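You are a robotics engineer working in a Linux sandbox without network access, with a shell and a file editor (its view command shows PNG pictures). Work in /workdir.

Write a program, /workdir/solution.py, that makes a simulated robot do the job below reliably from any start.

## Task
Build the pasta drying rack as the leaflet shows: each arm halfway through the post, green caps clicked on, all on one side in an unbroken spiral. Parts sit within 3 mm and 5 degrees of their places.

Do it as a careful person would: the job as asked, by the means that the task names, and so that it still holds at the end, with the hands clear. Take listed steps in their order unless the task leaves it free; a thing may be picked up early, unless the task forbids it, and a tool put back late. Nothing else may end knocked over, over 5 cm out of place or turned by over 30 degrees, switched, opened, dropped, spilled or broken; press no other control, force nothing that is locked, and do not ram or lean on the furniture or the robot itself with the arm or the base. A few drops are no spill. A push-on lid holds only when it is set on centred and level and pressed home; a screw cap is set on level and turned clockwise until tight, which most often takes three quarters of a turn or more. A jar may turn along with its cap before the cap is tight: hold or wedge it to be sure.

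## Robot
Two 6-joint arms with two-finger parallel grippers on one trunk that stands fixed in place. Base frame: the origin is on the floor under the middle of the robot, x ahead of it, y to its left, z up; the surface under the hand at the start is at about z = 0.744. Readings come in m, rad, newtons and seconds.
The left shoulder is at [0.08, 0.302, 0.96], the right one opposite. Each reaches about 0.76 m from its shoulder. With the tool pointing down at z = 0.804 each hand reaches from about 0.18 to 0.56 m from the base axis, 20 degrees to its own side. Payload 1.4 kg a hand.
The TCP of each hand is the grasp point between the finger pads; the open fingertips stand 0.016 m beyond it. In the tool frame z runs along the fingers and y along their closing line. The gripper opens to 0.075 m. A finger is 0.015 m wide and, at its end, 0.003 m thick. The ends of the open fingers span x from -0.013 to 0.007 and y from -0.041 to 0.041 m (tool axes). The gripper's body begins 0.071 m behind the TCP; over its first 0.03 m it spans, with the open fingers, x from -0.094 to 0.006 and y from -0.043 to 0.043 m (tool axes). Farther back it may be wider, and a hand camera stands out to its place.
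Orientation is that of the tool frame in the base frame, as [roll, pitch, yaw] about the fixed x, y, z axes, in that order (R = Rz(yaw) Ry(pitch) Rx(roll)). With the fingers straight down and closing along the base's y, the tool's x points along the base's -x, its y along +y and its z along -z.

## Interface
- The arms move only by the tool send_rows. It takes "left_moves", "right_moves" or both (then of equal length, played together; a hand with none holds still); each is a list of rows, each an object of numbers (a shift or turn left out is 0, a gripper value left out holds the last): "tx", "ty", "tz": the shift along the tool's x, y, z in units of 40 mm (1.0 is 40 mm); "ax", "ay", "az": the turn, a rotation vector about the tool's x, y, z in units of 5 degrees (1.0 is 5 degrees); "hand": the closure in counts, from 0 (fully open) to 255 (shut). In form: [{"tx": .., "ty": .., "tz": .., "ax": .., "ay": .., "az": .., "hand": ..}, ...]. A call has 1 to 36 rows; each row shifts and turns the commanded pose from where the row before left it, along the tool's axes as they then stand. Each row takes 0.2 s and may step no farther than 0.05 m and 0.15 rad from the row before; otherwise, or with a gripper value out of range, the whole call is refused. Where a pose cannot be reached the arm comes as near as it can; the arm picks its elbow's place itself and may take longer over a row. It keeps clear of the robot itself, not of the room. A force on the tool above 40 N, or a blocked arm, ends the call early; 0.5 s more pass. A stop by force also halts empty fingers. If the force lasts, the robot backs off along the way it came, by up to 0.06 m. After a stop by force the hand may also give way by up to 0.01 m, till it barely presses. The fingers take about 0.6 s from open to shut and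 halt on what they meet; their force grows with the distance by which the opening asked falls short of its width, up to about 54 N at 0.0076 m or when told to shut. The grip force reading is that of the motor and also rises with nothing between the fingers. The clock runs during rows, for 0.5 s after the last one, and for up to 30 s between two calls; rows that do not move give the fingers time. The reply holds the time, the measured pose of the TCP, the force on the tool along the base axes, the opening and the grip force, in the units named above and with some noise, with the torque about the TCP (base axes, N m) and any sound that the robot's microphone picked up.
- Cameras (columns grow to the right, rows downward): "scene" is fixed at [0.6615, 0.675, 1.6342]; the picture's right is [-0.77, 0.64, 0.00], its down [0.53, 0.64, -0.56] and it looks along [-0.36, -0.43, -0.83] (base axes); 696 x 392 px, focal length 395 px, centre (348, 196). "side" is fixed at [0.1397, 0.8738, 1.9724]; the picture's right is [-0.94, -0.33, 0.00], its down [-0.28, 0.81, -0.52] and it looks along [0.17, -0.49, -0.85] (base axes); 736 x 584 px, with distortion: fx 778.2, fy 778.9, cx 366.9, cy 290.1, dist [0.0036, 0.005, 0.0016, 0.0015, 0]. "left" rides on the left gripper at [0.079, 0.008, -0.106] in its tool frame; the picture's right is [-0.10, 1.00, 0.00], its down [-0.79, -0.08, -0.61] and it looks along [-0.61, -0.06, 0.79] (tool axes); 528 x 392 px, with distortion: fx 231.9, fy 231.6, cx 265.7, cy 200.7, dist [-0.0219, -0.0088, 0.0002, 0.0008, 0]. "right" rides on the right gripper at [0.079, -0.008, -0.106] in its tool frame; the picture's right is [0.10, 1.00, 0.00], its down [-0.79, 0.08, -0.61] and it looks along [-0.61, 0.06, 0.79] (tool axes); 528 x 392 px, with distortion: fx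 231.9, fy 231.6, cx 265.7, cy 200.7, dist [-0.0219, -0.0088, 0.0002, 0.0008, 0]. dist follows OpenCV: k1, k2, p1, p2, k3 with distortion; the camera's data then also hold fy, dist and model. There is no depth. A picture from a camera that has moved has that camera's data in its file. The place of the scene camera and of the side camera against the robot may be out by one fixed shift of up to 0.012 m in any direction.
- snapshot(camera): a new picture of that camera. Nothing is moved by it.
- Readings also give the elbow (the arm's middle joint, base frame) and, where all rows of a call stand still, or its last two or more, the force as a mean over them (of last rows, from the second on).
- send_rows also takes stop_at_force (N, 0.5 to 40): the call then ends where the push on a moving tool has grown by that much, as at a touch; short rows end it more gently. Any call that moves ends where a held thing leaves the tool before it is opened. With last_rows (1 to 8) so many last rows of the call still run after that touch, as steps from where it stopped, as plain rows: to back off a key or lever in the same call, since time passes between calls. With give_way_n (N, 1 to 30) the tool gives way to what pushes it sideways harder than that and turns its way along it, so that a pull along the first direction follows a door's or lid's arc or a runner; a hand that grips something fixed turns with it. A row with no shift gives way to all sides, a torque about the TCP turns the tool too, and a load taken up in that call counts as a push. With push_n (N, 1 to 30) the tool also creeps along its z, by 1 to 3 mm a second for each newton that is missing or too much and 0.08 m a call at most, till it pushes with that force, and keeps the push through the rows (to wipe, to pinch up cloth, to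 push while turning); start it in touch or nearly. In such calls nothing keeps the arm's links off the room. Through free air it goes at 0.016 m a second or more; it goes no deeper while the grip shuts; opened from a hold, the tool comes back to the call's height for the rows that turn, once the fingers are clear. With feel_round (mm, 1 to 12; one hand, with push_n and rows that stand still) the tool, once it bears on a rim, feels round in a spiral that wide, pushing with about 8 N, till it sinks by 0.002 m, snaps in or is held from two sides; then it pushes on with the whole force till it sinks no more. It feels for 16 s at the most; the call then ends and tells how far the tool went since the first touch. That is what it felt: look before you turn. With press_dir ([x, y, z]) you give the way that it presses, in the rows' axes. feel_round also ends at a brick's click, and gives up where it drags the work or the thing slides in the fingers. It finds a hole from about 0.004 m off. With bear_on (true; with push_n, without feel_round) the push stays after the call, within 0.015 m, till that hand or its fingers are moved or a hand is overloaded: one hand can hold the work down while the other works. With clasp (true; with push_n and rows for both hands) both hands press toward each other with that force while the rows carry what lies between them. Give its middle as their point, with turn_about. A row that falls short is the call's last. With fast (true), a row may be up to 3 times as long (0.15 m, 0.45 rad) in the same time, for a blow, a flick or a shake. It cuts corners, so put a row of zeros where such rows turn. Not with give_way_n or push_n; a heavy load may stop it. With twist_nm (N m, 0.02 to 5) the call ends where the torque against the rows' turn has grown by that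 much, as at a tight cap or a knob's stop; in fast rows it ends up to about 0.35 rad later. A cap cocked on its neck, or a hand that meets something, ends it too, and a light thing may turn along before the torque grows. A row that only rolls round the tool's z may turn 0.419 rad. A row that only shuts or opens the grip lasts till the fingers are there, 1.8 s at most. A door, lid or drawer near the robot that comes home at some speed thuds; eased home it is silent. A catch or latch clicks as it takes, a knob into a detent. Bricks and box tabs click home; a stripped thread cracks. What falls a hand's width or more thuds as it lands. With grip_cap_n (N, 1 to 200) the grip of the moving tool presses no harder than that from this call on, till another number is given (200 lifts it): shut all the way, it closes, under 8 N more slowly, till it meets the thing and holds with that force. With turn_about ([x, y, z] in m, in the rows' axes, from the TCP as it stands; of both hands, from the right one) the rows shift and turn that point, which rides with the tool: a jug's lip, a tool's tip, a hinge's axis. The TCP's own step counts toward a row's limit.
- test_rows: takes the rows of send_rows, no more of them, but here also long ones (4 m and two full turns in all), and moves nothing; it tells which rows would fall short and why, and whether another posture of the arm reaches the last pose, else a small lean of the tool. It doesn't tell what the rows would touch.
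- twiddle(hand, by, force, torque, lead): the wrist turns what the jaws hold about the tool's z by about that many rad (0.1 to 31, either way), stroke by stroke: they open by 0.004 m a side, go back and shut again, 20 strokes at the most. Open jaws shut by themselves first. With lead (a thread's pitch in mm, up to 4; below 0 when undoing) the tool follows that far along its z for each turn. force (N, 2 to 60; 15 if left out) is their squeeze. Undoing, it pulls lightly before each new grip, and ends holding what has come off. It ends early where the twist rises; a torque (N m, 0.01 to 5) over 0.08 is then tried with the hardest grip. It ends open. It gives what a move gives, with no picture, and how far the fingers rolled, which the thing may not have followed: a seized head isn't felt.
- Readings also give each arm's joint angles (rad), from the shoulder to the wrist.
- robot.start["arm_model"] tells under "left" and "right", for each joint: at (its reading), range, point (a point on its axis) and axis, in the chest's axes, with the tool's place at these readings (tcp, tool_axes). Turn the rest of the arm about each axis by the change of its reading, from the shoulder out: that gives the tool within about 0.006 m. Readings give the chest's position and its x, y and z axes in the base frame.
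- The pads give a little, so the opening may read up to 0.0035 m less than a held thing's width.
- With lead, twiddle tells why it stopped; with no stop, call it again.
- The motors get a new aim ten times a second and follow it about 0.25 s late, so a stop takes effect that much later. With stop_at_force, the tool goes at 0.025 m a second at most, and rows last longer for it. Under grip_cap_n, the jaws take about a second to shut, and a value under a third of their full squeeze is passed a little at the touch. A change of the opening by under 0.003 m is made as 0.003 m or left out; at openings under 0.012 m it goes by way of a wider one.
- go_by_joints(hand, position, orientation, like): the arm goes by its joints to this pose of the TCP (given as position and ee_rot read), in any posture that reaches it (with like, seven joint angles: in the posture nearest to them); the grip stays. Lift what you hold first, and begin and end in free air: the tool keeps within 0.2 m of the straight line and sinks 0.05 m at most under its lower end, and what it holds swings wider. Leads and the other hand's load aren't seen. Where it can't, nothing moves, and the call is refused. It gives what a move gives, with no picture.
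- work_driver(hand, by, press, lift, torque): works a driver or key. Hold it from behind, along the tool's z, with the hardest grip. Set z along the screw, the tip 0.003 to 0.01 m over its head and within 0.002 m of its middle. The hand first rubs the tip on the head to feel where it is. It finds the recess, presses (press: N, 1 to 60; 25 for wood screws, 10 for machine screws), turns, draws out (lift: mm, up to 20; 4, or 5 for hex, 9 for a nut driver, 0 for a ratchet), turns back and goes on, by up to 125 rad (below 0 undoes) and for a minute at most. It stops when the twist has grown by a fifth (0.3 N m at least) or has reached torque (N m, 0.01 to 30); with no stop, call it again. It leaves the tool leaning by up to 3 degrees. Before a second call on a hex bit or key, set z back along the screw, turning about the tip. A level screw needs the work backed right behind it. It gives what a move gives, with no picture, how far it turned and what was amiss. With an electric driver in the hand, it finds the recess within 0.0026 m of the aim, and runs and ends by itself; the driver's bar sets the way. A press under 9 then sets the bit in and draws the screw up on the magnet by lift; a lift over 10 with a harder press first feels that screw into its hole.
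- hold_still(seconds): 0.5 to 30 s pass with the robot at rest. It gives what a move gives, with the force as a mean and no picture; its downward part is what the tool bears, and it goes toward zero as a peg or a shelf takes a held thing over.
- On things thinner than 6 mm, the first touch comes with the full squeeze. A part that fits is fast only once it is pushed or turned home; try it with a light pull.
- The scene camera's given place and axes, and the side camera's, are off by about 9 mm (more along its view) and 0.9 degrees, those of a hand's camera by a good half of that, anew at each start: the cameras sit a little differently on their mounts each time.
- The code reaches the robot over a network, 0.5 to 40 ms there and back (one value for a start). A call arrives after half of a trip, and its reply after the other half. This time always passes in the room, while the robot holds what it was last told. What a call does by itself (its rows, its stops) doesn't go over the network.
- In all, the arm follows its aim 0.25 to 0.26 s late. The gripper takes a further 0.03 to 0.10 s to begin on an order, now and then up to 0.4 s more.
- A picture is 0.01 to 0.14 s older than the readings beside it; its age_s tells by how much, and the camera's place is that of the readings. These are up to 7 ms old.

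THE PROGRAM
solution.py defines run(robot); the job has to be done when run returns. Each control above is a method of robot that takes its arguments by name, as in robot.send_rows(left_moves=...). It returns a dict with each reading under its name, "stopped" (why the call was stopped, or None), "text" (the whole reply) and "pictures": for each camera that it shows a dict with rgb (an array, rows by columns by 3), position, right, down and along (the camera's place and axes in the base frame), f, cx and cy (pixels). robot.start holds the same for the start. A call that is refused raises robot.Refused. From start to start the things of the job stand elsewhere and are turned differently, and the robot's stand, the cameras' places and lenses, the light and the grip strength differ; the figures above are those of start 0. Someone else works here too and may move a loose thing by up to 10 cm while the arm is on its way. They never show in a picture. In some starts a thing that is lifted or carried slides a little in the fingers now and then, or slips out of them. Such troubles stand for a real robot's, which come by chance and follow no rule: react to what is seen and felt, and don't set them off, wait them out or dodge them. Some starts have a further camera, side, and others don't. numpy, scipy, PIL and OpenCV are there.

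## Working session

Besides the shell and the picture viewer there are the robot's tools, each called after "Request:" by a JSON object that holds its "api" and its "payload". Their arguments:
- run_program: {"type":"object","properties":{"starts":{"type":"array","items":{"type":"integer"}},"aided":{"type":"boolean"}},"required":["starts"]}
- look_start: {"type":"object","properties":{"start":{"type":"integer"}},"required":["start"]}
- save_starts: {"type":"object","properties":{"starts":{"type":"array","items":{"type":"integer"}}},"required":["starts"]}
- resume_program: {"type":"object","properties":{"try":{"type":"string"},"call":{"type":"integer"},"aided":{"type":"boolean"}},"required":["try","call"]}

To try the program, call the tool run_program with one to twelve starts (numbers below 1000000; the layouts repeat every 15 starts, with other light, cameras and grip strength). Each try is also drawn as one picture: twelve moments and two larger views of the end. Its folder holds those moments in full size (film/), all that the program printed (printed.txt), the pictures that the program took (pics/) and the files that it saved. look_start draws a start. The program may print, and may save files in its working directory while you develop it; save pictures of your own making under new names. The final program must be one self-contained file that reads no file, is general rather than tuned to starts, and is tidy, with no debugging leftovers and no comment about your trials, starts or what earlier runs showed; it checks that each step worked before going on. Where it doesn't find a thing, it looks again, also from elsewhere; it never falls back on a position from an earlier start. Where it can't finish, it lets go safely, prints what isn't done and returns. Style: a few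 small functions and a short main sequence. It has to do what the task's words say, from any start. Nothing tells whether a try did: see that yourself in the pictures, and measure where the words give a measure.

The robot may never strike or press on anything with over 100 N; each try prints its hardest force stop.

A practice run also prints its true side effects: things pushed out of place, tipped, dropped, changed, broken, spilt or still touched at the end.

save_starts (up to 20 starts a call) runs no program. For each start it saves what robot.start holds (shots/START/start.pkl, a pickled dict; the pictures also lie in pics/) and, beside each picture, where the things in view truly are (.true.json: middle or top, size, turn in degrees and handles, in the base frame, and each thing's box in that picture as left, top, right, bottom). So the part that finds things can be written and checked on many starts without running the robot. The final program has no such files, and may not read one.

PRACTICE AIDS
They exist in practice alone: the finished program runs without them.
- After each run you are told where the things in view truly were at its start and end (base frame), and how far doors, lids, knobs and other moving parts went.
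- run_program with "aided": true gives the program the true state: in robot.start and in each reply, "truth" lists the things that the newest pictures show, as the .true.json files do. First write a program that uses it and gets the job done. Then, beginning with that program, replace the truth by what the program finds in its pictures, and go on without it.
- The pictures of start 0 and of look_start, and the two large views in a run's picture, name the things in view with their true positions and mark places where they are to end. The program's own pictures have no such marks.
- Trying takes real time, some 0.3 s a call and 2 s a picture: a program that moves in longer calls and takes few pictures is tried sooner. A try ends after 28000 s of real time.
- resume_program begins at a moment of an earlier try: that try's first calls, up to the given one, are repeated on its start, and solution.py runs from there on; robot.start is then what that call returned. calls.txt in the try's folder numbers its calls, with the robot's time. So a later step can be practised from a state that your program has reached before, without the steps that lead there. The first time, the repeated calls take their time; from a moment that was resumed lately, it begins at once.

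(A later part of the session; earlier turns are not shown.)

```bash
cd /workdir && cat src/g_rig.py src/h_survey.py
```

```text
# ---------------------------------------------------------------- moving and looking

ARMS, CAPS = [f"arm {k}" for k in range(6)], [f"cap {k}" for k in range(6)]
PLAY_ON_REST = spread((0.3, 0.5, 2.5), (0.3, 0.1, 0.1))
EMPTY = 0.006


def rows_between(A, B):
    """The fewest rows that lead from one tool pose to another."""
    count = int((norm(offset(A, B).reshape(2, 3), axis=1) / [0.049, 0.148]).max()) + 1
    stations = [between(A, B, share) for share in np.linspace(0, 1, count + 1)]
    steps = [offset(A, B) / np.repeat([0.04, 5 * DEG], 3) for A, B in zip(stations, stations[1:])]
    return [dict(zip(("tx", "ty", "tz", "ax", "ay", "az"), step.tolist())) for step in steps]


def paced(hand, path, speed):
    """Joint angles, one set for each row, along a finely divided path; it starts and ends gently."""
    tools = [link_poses(FOOT[hand], q)[-1] for q in path]
    steps = np.array([norm(offset(A, B).reshape(2, 3), axis=1) for A, B in zip(tools, tools[1:])])
    done = np.r_[0, np.cumsum((steps / [0.2 * speed, 0.62 * speed]).max(1) + 1e-6)]
    index = np.arange(1, int(done[-1] + min(done[-1], 2)) + 2)
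    share = np.cumsum(np.minimum(np.minimum(index, index[::-1]), 3))
    return np.array([np.interp(done[-1] * share / share[-1], done, angles) for angles in np.transpose(path)]).T


def viewpoints(limb, target, axis, distances, pitches, earlier):
    """Tool poses that aim the camera at a point of a rod; first come those across the rod and the earlier views."""
    views = []
    for distance, yaw, pitch, aside in itertools.product(distances, range(-140, 141, 20), pitches, (-25, 0, 25)):
        gaze = tool_pose(target, yaw * DEG, pitch * DEG) @ pose(-distance * Z)
        T = gaze @ pose(turn=aside * DEG * X) @ pose(turn=16 * DEG * Y) @ pose(-limb.mount[:3, 3])
        q = limb.angles(T)
        if leeway(q) > 0.08:
            rays = np.array([gaze[:3, 3], *earlier]) - target
            knowledge = sum((np.eye(3) - np.outer(unit(ray), unit(ray))) / (ray @ ray) for ray in rays)
            doubt = np.sqrt(np.trace(inv(knowledge + 1e3 * np.outer(axis, axis) + 8 * np.eye(3))))
            views.append((doubt + 0.05 * span(q, limb.q) + 0.0004 * abs(aside) + 0.05 * (gaze[:3, 2] @ axis) ** 2, T))
    return [T for _, T in sorted(views, key=lambda view: view[0])]


class Rig:
    """The robot, together with what it knows of itself and of the things on the table."""

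    def __init__(self, robot):
        self.robot, self.reply, self.world, self.terrain = robot, robot.start, World(), Terrain()
        self.casts, self.limbs, self.threaded, self.taken_from = {}, {}, {}, {}
        self.spot, self.clicked, self.doubtful, self.fallen = None, False, set(), set()
        for camera, data in robot.start["pictures"].items():
            self.casts[camera], given = colour_cast(data), Picture(camera, data).given_pose
            if camera in HANDS:
                self.limbs[camera] = Limb(self.world, camera, tool_reading(robot.start, camera), given)
            else:
                self.world.put(camera + " camera", None, given, spread(10, 0.7))
        self.world.put("trunk", None, pose(), shape=TRUNK)
        self.world.put("table", None, pose(0.742 * Z), spread(8 * Z, 0))
        for name, shape in {"base": BASE, "post": POST, "post rest": POST_REST, "arm rest": ARM_REST,
                            **dict.fromkeys(CAPS, CAP)}.items():
            self.world.put(name, "table", NOWHERE, shape=shape)
        for i, name in enumerate(ARMS):
            place = pose(np.array([0, 45 * (2.5 - i), 20]) * MM) @ LYING
            self.world.put(name, "arm rest", place, PLAY_ON_REST, ARM)
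            self.world.seat(name, "arm rest", place, PLAY_ON_REST)

    def held(self, hand):
        return next(iter(self.world.on(hand)), None)

    def take_in(self, reply):
        self.reply = reply
        self.clicked |= "snap" in reply["text"] or "click" in reply["text"]
        for hand, limb in self.limbs.items():
            limb.width = reply[hand + "_grip_width"]
            limb.follow(tool_reading(reply, hand))

    def reset_aim(self, hand):
        """Rows count from the motors' last aim; where that is in doubt, it is set to where the arm is."""
        limb = self.limbs[hand]
        limb.aim, limb.aim_known, limb.push = tool_reading(self.reply, hand), True, TOUCHING
        with contextlib.suppress(self.robot.Refused):
            self.take_in(self.robot.go_by_joints(hand=hand, position=list(self.reply[hand + "_position"]),
                                                 orientation=list(self.reply[hand + "_ee_rot"])))

    def send(self, rows):
        """Plays the rows of one hand or both."""
        try:
            self.take_in(self.robot.send_rows(**{hand + "_moves": rows[hand] for hand in rows}))
        except self.robot.Refused as refusal:
            for hand in rows:
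                self.limbs[hand].aim_known = False
            raise Setback(refusal) from refusal
        for hand in rows:
            self.limbs[hand].aim_known &= not self.reply["stopped"] and "out of reach" not in self.reply["text"]
        for hand, limb in self.limbs.items():
            if (name := self.held(hand)) and limb.width < EMPTY:
                self.release(name)
                limb.aim_known = False
                self.lose(name)
                raise Setback(f"{name} slipped out of the {hand} hand")
        if self.reply["stopped"]:
            raise Setback("an arm was stopped on its way")

    def release(self, name):
        """Takes in that a thing is left to its seat or to the table."""
        seat = self.world.frames[name].seat
        self.world.attach(name, seat[0] if seat else "table")
        self.world.unsettle([name], 1.5)

    def lose(self, name):
        """Takes in that a thing may have fallen, unless it has a seat."""
        self.doubtful.add(name)
        if not self.world.frames[name].seat:
            self.fallen.add(name)
            self.world.put(name, "table", NOWHERE)

    def drive(self, aims):
        """Sends the motors of one arm or both through these sets of angles."""
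        rows = {}
        for hand, angles in aims.items():
            tools = [self.limbs[hand].aim] + [link_poses(FOOT[hand], q)[-1] for q in angles]
            rows[hand], self.limbs[hand].aim = sum(map(rows_between, tools, tools[1:]), []), tools[-1]
        count = max(map(len, rows.values()))
        for first in range(0, count, 36):
            self.send({hand: (rows[hand] + [{}] * count)[first:min(first + 36, count)] for hand in rows})

    def follow(self, paths, pushes):
        """Drives along paths of joint angles; a hand with a push bears on something."""
        for hand in paths:
            if not self.limbs[hand].aim_known:
                self.reset_aim(hand)
        self.drive({hand: self.limbs[hand].aims(path, pushes.get(hand)) for hand, path in paths.items()})
        for hand in paths:
            limb = self.limbs[hand]
            if limb.lag() > (0.07 if pushes.get(hand) else 0.025):
                limb.aim_known = False
                raise Setback(f"the {hand} arm did not get where it was sent")
            if not pushes.get(hand):
                limb.learn_drift()

    def space(self, hand, **options):
        return Space(self.limbs[hand], self.terrain, **options)

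    def travel(self, hand, T):
        """Brings the tool to a pose by a way that keeps clear of everything."""
        limb = self.limbs[hand]
        route, limb.refuge = self.space(hand).route(limb.angles(T)), None
        limb.aim_known &= span(limb.q, limb.wanted) < 0.01
        if span(route[0], route[-1]) > 0.008:
            rows = [paced(hand, np.linspace(a, b, 20), 0.21) for a, b in zip(route, route[1:])]
            self.follow({hand: np.vstack(rows)}, {})
        limb.refuge = T

    def glide(self, hand, *poses, speed=0.08, push=None):
        """Moves the tool through these poses on straight lines."""
        self.follow({hand: paced(hand, self.limbs[hand].line(poses), speed)}, {hand: push})

    def settle(self, hand, T, place, tolerance):
        """Nudges the tool toward T until its miss at a place, in mm along that place's axes, is small; gives it."""
        for attempt in range(10):
            miss = offset(place, self.world[hand] @ inv(T) @ place)[:3] / MM
            LOG('   settle', hand, miss)  # DEV
            if norm(miss / tolerance) < 1 + attempt / 8:
                break
            self.glide(hand, T)
        return norm(miss)

    def grip(self, hand, width):
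        """Opens or shuts the fingers; gives the opening that they come to."""
        closure = {"hand": float(np.clip(255 * (1 - width / 0.075), 0, 255))}
        self.limbs[hand].shut = width == 0
        self.send({hand: [closure, closure]})
        return self.limbs[hand].width

    def picture(self, camera):
        picture = Picture(camera, self.robot.snapshot(camera=camera)["pictures"][camera], self.casts[camera])
        if camera in HANDS:
            self.limbs[camera].sight(picture)
        return picture

    def check(self, camera, names, moved=1.0, if_in_view=False):
        """Fits all parts to a new picture. The named ones, which may have moved by so many mm, must show."""
        world, picture = self.world, self.picture(camera)
        if if_in_view:
            names = [name for name in names if len(Outline(world, picture, [name]).pixels) >= 10]
        world.unsettle(names, moved)
        shares = fit(world, picture, world.parts())
        for name in names:
            if shares.get(name, 0) < 0.5 and not fit_nearby(world, picture, name):
                self.doubtful.add(name)
                raise Setback(name + " did not show where expected")
        return picture

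    def look_from(self, hand, name, points, distances=(0.18, 0.23, 0.3), pitches=(0, 20, 40, 58, 74),
                  earlier=(), reserved=()):
        """Takes a hand's camera where it sees these points of a rod, keeping out of the reserved bodies."""
        points, space = apply(self.world[name], points), self.space(hand, reserved=reserved)
        others = self.world.copy()
        others.put(hand + " foot", None, NOWHERE)
        for part in others.parts(name):
            others.frames[part].shape = None
        for T in viewpoints(self.limbs[hand], points.mean(0), self.world[name][:3, 2], distances, pitches, earlier):
            others.put(hand, None, T)
            camera = others[hand + " camera"]
            x, y, z = apply(inv(camera), points).T
            framed = (np.abs(x) < 0.95 * z) & (np.abs(y) < 0.72 * z)
            if framed.all() and not others.hidden(camera[:3, 3], points).any() and space.merit(T) > 0.012:
                self.travel(hand, T)
                return self.world[hand + " camera"][:3, 3]
        raise NoWay(f"the {hand} hand gets no view of {name}")
# ---------------------------------------------------------------- the survey

AS_LAID_OUT = {"arm rest": functools.partial(level_guesses, all_round(pose(), 2)),
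               "base": functools.partial(level_guesses, all_round(pose(BASE_THICK * MM * Z), 4)),
               "post": functools.partial(level_guesses, lying(POST, 33, 90)),
               **dict.fromkeys(CAPS, functools.partial(cap_guesses, [STANDING]))}
CAP_STANCES = [STANDING, STANDING @ pose(turn=np.pi * X), *all_round(ON_ITS_SIDE, 18)]
SIDE = {LEFT: 1, RIGHT: -1}
LOOKOUTS = [(0, 0.27, 1.08, 72), (-25, 0.4, 1.1, 60), (10, 0.42, 1.08, 62), (-40, 0.3, 1.04, 80),
            (30, 0.28, 1.04, 80), (-10, 0.48, 1.02, 66)]


def lookout(hand, outward, reach, height, pitch):
    """A tool pose high over the table, turned outward from straight ahead."""
    yaw = SIDE[hand] * outward * DEG
    at = FOOT[hand][:3, 3] * (X + Y) + [reach * np.cos(yaw), reach * np.sin(yaw), height]
    return tool_pose(at, yaw, pitch * DEG)


def park(rig, *hands):
    for hand in hands:
        rig.travel(hand, lookout(hand, 20, 0.23, 1.06, 76))


def missing(world, names):
    return [name for name in names if world[name][0, 3] < -1]


def need(world, names):
    if missing(world, names):
        raise Setback("not found: " + ", ".join(missing(world, names)))


def at_hand(world, names):
    """Those of some like parts whose places are known; there has to be one."""
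    known = [name for name in names if not missing(world, [name])]
    need(world, known or names)
    return known


def loose_things(rig):
    """The things that are neither held nor built in, each with a function that guesses where it may have got to."""
    anyhow = {**AS_LAID_OUT,
              **dict.fromkeys(["post", *ARMS], functools.partial(rod_guesses, rig.terrain, rig.taken_from)),
              **dict.fromkeys(CAPS, functools.partial(cap_guesses, [STANDING, *all_round(ON_ITS_SIDE, 5)]))}
    return {name: guesses for name, guesses in anyhow.items()
            if rig.world.frames[name].parent in ("table", "arm rest") and rig.world.parts(name)}


def review(rig, picture, shares, name, guesses):
    """Forgets a thing that is plainly not where it was, and seeks a better place for one that shows only poorly."""
    world, parts = rig.world, rig.world.parts(name)
    share = np.median([shares.get(part, 1) + 0.1 * marks_shown(world, picture, part) for part in parts])
    steep = unit(world[picture.camera][:3, 3] - world[name][:3, 3])[2] > 0.6
    if share < 0.4 and steep and in_view(world, picture, parts[0]) > 0.7:
        LOG('   forget', name)  # DEV
        world.put(name, "table", NOWHERE)
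    elif share < 0.92 and name in rig.doubtful.difference(CAPS, missing(world, [name])):
        second = world.copy()
        found = find(second, picture, name, guesses, max(share + 0.05, 0.78), rig.taken_from.get(name))
        if found and not agree(world[parts[-1]], second[parts[-1]], 0.1):
            LOG('   flip', name, share, 1)  # DEV
            world.become(second)


def review_slide(world, picture, shares, arm):
    """Takes in that a threaded arm has slid along its hole, if it shows better and no less of it shows that way."""
    before = min(shares.get(part, 1) for part in world.parts(arm))
    share, slid = slid_to_fit(world, picture, arm, 40)
    as_much = share * in_view(slid, picture, arm) > 0.9 * before * in_view(world, picture, arm)
    if as_much and share > max(before + 0.1, 0.7):
        LOG('   slid', arm, share, offset(world[arm], slid[arm])[2] / MM)  # DEV
        world.become(slid)


def agree(A, B, length):
    """Whether two poses have the same z axis, so far to either side."""
    return all(norm(apply(A - B, end * length * Z)) < 0.015 for end in (-1, 1))


def study(rig, picture, wanted):
    """Sets a picture's camera by the things already known, then looks in it for the missing ones."""
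    world = rig.world
    shares = fit(world, picture, world.parts())
    camera_set = max(shares.values(), default=0) >= 0.5
    for name in wanted if camera_set else ():
        review(rig, picture, shares, name, wanted[name])
    for cap, double in itertools.combinations(CAPS, 2):
        if double in wanted and agree(world[cap], world[double], 0):
            world.put(double, "table", NOWHERE)
    for name in missing(world, wanted):
        if name not in world.on("arm rest") + missing(world, CAPS)[1:]:
            rig.doubtful.add(name)
            needed = 0.75 if name in ARMS else 0.7
            camera_set |= find(world, picture, name, wanted[name], needed, rig.taken_from.get(name))
    if "post" in rig.taken_from and missing(world, ["post"]):
        find_post_in_socket(world, picture)
    if shares.get("post", 0) >= 0.5 and not rig.threaded and world.frames["post"].parent not in HANDS:
        roll_post_to_its_holes(world, picture)
    if camera_set:
        for arm in rig.threaded.values():
            if rig.doubtful.intersection(world.parts(arm)):
                review_slide(world, picture, shares, arm)
        rig.terrain.add(world, picture)


def survey(rig, wanted, least_views=0):
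    """Looks from more and more places until the wanted things are found."""
    park(rig, *HANDS)
    for camera in sorted(rig.casts, key=lambda camera: (camera in HANDS, camera)):
        study(rig, rig.picture(camera), wanted)
    for count, (place, hand) in enumerate(itertools.product(LOOKOUTS, HANDS)):
        if count >= least_views and not missing(rig.world, wanted):
            return
        if rig.space(hand).merit(lookout(hand, *place)) > 0.01:
            rig.travel(hand, lookout(hand, *place))
            study(rig, rig.picture(hand), wanted)


def close_views(rig, name, points, distances):
    """Pictures of a thing from two sides and from above, taken by the nearer hand as far as it can."""
    eyes = []
    for hand in sorted(HANDS, key=lambda hand: norm(rig.world[name][:3, 3] - FOOT[hand][:3, 3])):
        with contextlib.suppress(NoWay):
            while len(eyes) < 3:
                eyes.append(rig.look_from(hand, name, points, distances, (40, 55) if len(eyes) < 2 else (70, 85), eyes))
                yield rig.picture(hand)
        park(rig, hand)


def examine_cap(rig, cap):
    """Finds out whether a cap stands, as is likely unless it has fallen, or is upside down or lies, and which way."""
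    world, doubt, scores = rig.world, spread((6, 6, 1.5), 7 * Z), np.zeros(len(CAP_STANCES))
    spot = pose(world.frames[cap].local[:3, 3] - CAP_HALF * MM * Z)
    for picture in close_views(rig, cap, [0 * Z], (0.16, 0.19, 0.24, 0.3)):
        fit(world, picture, [name for name in world.parts() if name not in rig.doubtful])
        scores += [try_guess(world.copy(), picture, cap, spot, stance, doubt) - 0.4 for stance in CAP_STANCES]
        scores[0] += 0.03 if cap in rig.fallen else 0.13
        LOG('   stance', cap, scores.argmax(), np.int32(scores * 100))  # DEV
    world.put(cap, "table", spot @ CAP_STANCES[scores.argmax()] if scores.max() >= 0 else NOWHERE)
    world.loosen(cap, doubt / 2, about=pose(world[cap][:3, 3]))


def examine_rod(rig, name):
    """Finds out just how a rod lies, and forgets it if it does not show from close by."""
    world, middle, score = rig.world, rig.world.frames[name].shape.centre, 0
    for picture in close_views(rig, name, [middle - 0.12 * Z, middle + 0.12 * Z], (0.24, 0.3)):
        world.loosen(name, spread(3, 1))
        study(rig, picture, {name: loose_things(rig)[name]})
        score += fit(world.copy(), picture, [name]).get(name, 0) - 0.65
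        LOG('   rod', name, round(score, 2))  # DEV
    if score < 0:
        rig.lose(name)


def look_again(rig, least_views=0):
    """Finds whatever has fallen or been moved, and looks closely at how it lies."""
    world = rig.world
    world.unsettle(set(world.parts("table")) - set(missing(world, world.parts())), 2)
    rig.doubtful.add("base")
    survey(rig, loose_things(rig), least_views)
    for name in sorted(rig.doubtful):
        if name != "base" and name in world.on("table") and not missing(world, [name]):
            park(rig, *HANDS)
            (examine_cap if name in CAPS else examine_rod)(rig, name)
        rig.doubtful.remove(name)
    need(world, ["base", "post"])
```

```bash
cd /workdir && cat dev/at.sh; bash dev/at.sh runs/027_start103 770 782 220; echo; bash dev/at.sh runs/027_start43 845 862 220
```

```text
#!/bin/bash
# at.sh RUN FROM TO : log lines between two call numbers
awk -v a=$2 -v b=$3 '/#[0-9]+/{match($0,/#[0-9]+/); n=substr($0,RSTART+1,RLENGTH-1)+0} n>=a && n<=b' /workdir/runs/$1/out.txt | sed 's/  */ /g; s/send //' | cut -c1-${4:-170}
awk: fatal: cannot open file `/workdir/runs/runs/027_start103/out.txt' for reading: No such file or directory
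awk: fatal: cannot open file `/workdir/runs/runs/027_start43/out.txt' for reading: No such file or directory
```

```bash
cd /workdir && bash dev/at.sh 027_start103 770 782 220; echo; bash dev/at.sh 027_start43 845 862 220
```

```text
 see#770 right | 
 #771 t1164 r n5 [ 330.6 -373.7 796. ] F [-0.9, 0.1, 1.8] w 0.0436
 see#772 right | 
 #773 t1166 r n5 [ 334.1 -375. 769.9] F [-4.4, 1.4, 1.0] w 0.0436
 settle right [ 1.7 -0.9 0.9]
 #774 t1166 r n1 [ 336.1 -375.5 770.4] F [3.1, -1.5, -1.2] w 0.0436
 settle right [-0.3 -0.3 0.8]
 #775 t1168 r n2 [ 336.1 -375. 770.1] F [0.0, 0.3, 0.0] w 0.0108
 #776 t1169 r n6 [ 337.9 -375.6 820.3] F [-1.3, -0.1, -1.8] w 0.0107
 best hand over arm 5 (14, 7)
 #777 t1176 r n16 [ 325.8 -23.5 1086.2] F [-2.4, -0.5, -3.1] w 0.0107
 see#778 right b:37 p:46 c0:71 c1:90 c2:79 a0:95 a1:87 a2:93 a3:89 a4:98 a5:98 | b[-1,8,-2]y-47t0 p[2,3,0]y131t0 a5[5,-8,9]
 best take over arm 5 (16, -2)
 #779 t1178 l n2 [ 274.7 371.8 1059.3] F [0.9, 0.1, 0.5] w 0.0436
 #780 t1184 l n24 [ 284.4 41.6 1160.4] F [-0.8, -2.1, -1.5] w 0.0436
 see#781 left a5:68 | a5[3,3,0]
SETBACK NoWay('the left arm has no room where it is to go') ['mount_arm', 'regrip_arm', 'hand_over', 'take_hold', 'travel', 'route']
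 #782 t1185 l n1 [ 282.8 40.3 1160.1] F [1.5, 1.1, 0.2] w 0.0436

 #845 t1268 l n11 [497.3 339. 808.2] F [1.1, 0.3, 1.1] w 0.0437
 see#846 left b:100 | b[1,-1,-1]y-54t0
 #847 t1269 l n5 [505.2 336.7 783.7] F [-2.6, 0.5, 0.6] w 0.0437
 see#848 left b:96 | b[2,-1,-1]y-54t0
 #849 t1271 l n5 [513.4 338.8 760.5] F [-5.8, -0.3, 1.3] w 0.0437
 settle left [ 0.1 0.8 -0.1]
 #850 t1273 l n2 [516. 337.6 760.4] F [-1.4, 0.0, 1.5] w 0.0188
 #851 t1274 l n6 [515.8 336.2 807.8] F [0.3, -1.0, -0.7] w 0.0188
 best put on cap 3 (16, -2)
 #852 t1278 l n16 [ 422.1 215. 1020.8] F [3.9, 0.4, -1.3] w 0.0188
 best hold arm 5 (11, 1)
 #853 t1279 r n2 [ 278.2 -380.5 1063.3] F [1.0, -0.3, 1.8] w 0.0437
 #854 t1284 r n21 [ 499.8 -114.5 1065.5] F [-4.7, -2.4, -2.7] w 0.0437
 see#855 right b:97 p:93 c0:88 c1:89 c2:100 a0:94 a1:87 a2:94 a3:97 a4:93 a5:91 | b[0,2,-1]y-54t0 p[-1,1,1]y125t0
 #856 t1286 r n5 [ 503.7 -92.9 1047.9] F [0.3, -0.1, 1.5] w 0.0437
 see#857 right b:100 p:93 c0:88 c1:86 c2:100 a0:96 a1:90 a2:99 a3:91 a4:98 a5:92 | b[0,1,-1]y-54t0 p[-1,1,1]y125t0
 #858 t1288 r n5 [ 508.1 -74. 1031.1] F [0.6, 0.5, 1.4] w 0.0437
 settle right [0.2 0.5 1. ]
 #859 t1289 r n2 [ 509.1 -73.5 1030.5] F [1.9, -0.2, 1.9] w 0.0184
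 see#860 left b:100 p:92 c0:75 c1:29 c3:0 a0:97 a1:96 a2:98 a3:97 a4:100 a5:96 | b[0,1,-1]y-54t0 p[-1,1,1]y124t0 c3[-2,1,1] a5[-2,1,0]
SETBACK Setback('cap 3 did not show where expected') ['mount_cap', 'press_cap', 'check']
 #861 t1290 l n1 [ 422.3 215.1 1022.4] F [0.7, 0.2, 0.7] w 0.0188
 #862 t1291 r n2 [ 509.1 -73.6 1030.4] F [0.7, -0.2, -0.2] w 0.0435
```

```bash
cd /workdir && cat src/f_plan.py
```

```text
# ---------------------------------------------------------------- keeping clear

LEVERS = np.array([0.55, 0.55, 0.45, 0.3, 0.25, 0.2])
ROOMY = 0.04


def leeway(q):
    """The angle that the tightest joint has left; it counts for less where it hardly moves the tool."""
    left = np.minimum(q - JOINT_MIN, JOINT_MAX - q)
    left[2] *= min(1, 0.25 + 0.6 * abs(q[2] - JOINT_MIN[2]))
    left[[3, 5]] *= min(1, 2.5 * np.cos(q[4]) ** 2 + 0.3)
    return left.min()


def span(a, b):
    """Roughly how far hand and load travel between two sets of joint angles."""
    return norm((a - b) * LEVERS, axis=-1)


class Group:
    """Bodies that are tested for their distance from others together."""

    def __init__(self, bodies):
        self.bodies = [(shape, inv(T), apply(T, shape.centre)) for shape, T in bodies]
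        self.points = [apply(T, shape.points) for shape, T in bodies]
        self.centres = np.array([centre for _, _, centre in self.bodies]).reshape(-1, 3)
        self.radii = np.array([shape.radius for shape, _ in bodies])

    def gap(self, other, limit):
        near = norm(self.centres[:, None] - other.centres, axis=2) < self.radii[:, None] + other.radii + limit
        for first, second, pairs in ((self, other, near), (other, self, near.T)):
            for i in np.flatnonzero(pairs.any(1)):
                shape, to_body, _ = first.bodies[i]
                points = apply(to_body, np.vstack(list(itertools.compress(second.points, pairs[i]))))
                limit = min(solid.distance(points, limit) for solid in shape.solids)
        return limit


class Space:
    """The room that one arm has, with what it holds, among everything else."""

    def __init__(self, limb, terrain, width=None, without=(), world=None, reserved=()):
        world = (world or limb.world).copy()
        open_fingers(world, limb.hand, limb.width if width is None else width)
        bodies = {name: body for name, body in world.bodies().items() if name not in without}
        riders = [name for name in bodies if world.rides_on(name, limb.hand)]
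        others = [name for name in bodies if not world.rides_on(name, limb.hand + " foot")]
        scene = list(world.bodies("table")) + world.parts()
        self.limb, self.ground = limb, terrain.height + world["table"][2, 3]
        self.riders = [(bodies[name][0], inv(world[limb.hand]) @ bodies[name][1]) for name in riders]
        self.things = Group([bodies[name] for name in others if name in scene])
        self.robot = Group([bodies[name] for name in others if name not in scene] + list(reserved))

    def swept(self, *poses):
        """The bodies of hand and forearm at these tool poses."""
        chains = [self.limb.poses(self.limb.angles(T)) for T in poses]
        return [body for *links, tool in chains
                for body in [(shape, tool @ T) for shape, T in self.riders] + list(zip(LINKS, links))[2:4]]

    def above_ground(self, points):
        return (points[:, 2] - self.ground[cells(points)]).min(initial=ROOMY)

    def clearance(self, q):
        """The least distance between the arm at these joint angles and anything else."""
        if leeway(q) < 0:
            return leeway(q) - ROOMY
        *links, tool = self.limb.poses(q)
        hand, links = [(shape, tool @ T) for shape, T in self.riders], list(zip(LINKS, links))
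        arm = Group(hand + links[2:4])
        gap = arm.gap(self.things, self.above_ground(np.vstack(arm.points)))
        gap = arm.gap(self.robot, gap + 0.015) - 0.015
        return Group(hand).gap(Group(links[:2]), gap + 0.015) - 0.015

    def merit(self, *poses):
        """How well the arm can take these tool poses; above 0 if it can without touching anything."""
        angles = [self.limb.angles(T) for T in poses]
        slack = 0.15 * min(map(leeway, angles))
        return slack - ROOMY if slack < 0 else min(slack, *map(self.clearance, angles))

    def route(self, goal):
        """Joint angles to pass on a clear way to the goal, found by growing trees from both ends."""
        ends = np.array([self.limb.q, goal])
        least = np.array([self.clearance(q) for q in ends]) - 0.002
        if least[1] < -0.002:
            raise NoWay(f"the {self.limb.hand} arm has no room where it is to go")

        def reach(a, b):
            share, last = 0.0, a
            while True:
                q = a + (b - a) * share
                gap = self.clearance(q)
                if gap < min(0.02, *(least + 0.06 * span(q, ends))):
                    return last
                if share == 1:
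                    return b
                share, last = min(1, share + max(0.8 * gap, 0.006) / max(span(a, b), 1e-6)), q

        trees, random = [[[ends[0]]], [[ends[1]]]], np.random.default_rng(0)
        for tree, end in zip(trees, ends):
            T = self.limb.poses(end)[-1]
            tree += [[end, reach(end, self.limb.angles(out))] for out in (backed(T), raised(T), raised(backed(T)))]
        for turn in range(600):
            target = ends[1] if turn == 0 else np.clip(random.normal(ends[turn % 2], 0.5), JOINT_MIN, JOINT_MAX)
            for tree in trees[::-1 if turn % 2 else 1]:
                branch = min(tree, key=lambda path: span(path[-1], target))
                target = reach(branch[-1], target)
                tree.append(branch + [target])
            if trees[0][-1][-1] is trees[1][-1][-1]:
                return shortened(trees[0][-1] + trees[1][-1][::-1], reach)
        raise Setback(f"the {self.limb.hand} arm finds no clear way")


def shortened(path, reach):
    """Cuts the corners of a path wherever the way is clear."""
    for _ in range(2):
        rest = [a + (b - a) * share for a, b in zip(path, path[1:]) for share in (0.33, 0.67, 1) if span(a, b) > 0]
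        path = path[:1]
        while rest:
            far = next(i for i in reversed(range(len(rest))) if i == 0 or reach(path[-1], rest[i]) is rest[i])
            path, rest = path + [rest[far]], rest[far + 1:]
        path.reverse()
    return path
```

```bash
cd /workdir/dev && python3 view.py "027_start43" "[846,848,860,898]" 2 1.4 raw; bash at.sh 027_start43 838 845 200;  bash at.sh 027_start43 862 900 200 | grep -v "^ #"
```

```text
 #838 t1253 r n2 [ 503.9 -72.6 1040.6] F [0.0, -0.3, -0.4] w 0.0437
 #839 t1255 r n6 [ 490.1 -101.5 1079.2] F [-0.5, 0.1, -2.2] w 0.0437
 see#840 left p:61 c2:72 a3:87 a4:90 a5:96 | p[-1,1,1]y125t0
 #841 t1258 l n13 [ 278.3 371.7 1059.1] F [1.8, -1.0, 0.8] w 0.0437
STEP 14 mount_cap [5] call 841 t 1258 real 2445
 best take a cap (15, 0)
 #842 t1263 r n21 [ 278.2 -380.6 1063.3] F [1.8, -0.3, 1.8] w 0.0437
 #843 t1264 l n2 [ 278.4 371.7 1059.1] F [0.6, -0.7, -1.0] w 0.0437
 #844 t1265 go_b l n0 [ 278.7 371.4 1059.1] F [-0.1, -0.2, 0.0] w 0.0437
 #845 t1268 l n11 [497.3 339. 808.2] F [1.1, 0.3, 1.1] w 0.0437
 see#866 scene b:100 p:97 c0:100 c1:86 a0:69 a1:93 a2:82 a3:93 a4:93 a5:100 | b[0,0,-1]y-54t0 p[-1,-1,1]y124t0
 see#867 side b:99 p:100 c0:100 c1:86 a0:78 a1:89 a2:86 a3:94 a4:85 a5:100 | b[0,0,-1]y-54t0 p[0,-1,1]y124t0
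 find base [0.5 0. ] 0.78
 find base [0.5 0. ] 0.33
 find base [0.5 0. ] 0.53
 find base [0.5 0. ] 0.32
 find base [0.5 0.1] 0.78
 find base [0.5 0.1] 0.33
 find base [0.5 0.1] 0.54
 find base [0.5 0.1] 0.31
 slid arm 1 0.9934640522875817 5.823729157100332
 see#868 left b:100 p:100 c0:100 c3:85 a0:89 a1:61 a2:95 a3:94 a4:93 a5:91 | b[0,0,-1]y-54t0 p[0,0,1]y124t0 c3[0,2,1]
 slid arm 1 0.7764705882352941 -3.831471084625615
 see#869 right b:95 c2:100 a1:100 | b[0,0,-1]y-54t0
 best put down cap 3 (7, 1)
 see#871 left b:98 c3:88 | b[1,-1,-1]y-54t0 c3[1,1,0]
 see#876 left b:98 | b[1,-1,-1]y-54t0
 best take a cap (15, 0)
 see#880 left b:100 | b[1,-1,-1]y-54t0
 see#882 left b:92 | b[1,-1,-1]y-54t0
 settle left [-2.3 -1.2 -0.9]
 settle left [-1.6 -0.9 0.4]
 settle left [ 0.4 -0.4 0.2]
 best put on cap 3 (16, -2)
 best hold arm 5 (11, 1)
 see#891 right b:100 p:99 c0:100 c1:89 c2:100 a0:93 a1:90 a2:94 a3:98 a4:93 a5:92 | b[0,1,-1]y-54t0 p[0,1,1]y124t0
 see#893 right b:100 p:94 c0:94 c1:100 c2:100 a0:92 a1:92 a2:88 a3:95 a4:95 a5:92 | b[0,0,-1]y-54t0 p[-1,1,1]y124t0
 settle right [-0.1 -1.7 -0.5]
 settle right [-1.2 -1.6 0.4]
 settle right [-0.8 -0.2 0.4]
 see#898 left b:98 p:88 c0:89 c3:0 a0:95 a1:84 a2:96 a3:88 a4:100 a5:91 | b[0,1,-1]y-54t0 p[-1,1,1]y124t0 c3[0,2,1] a5[-1,1,1]
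SETBACK Setback('cap 3 did not show where expected') ['mount_cap', 'press_cap', 'check']
```

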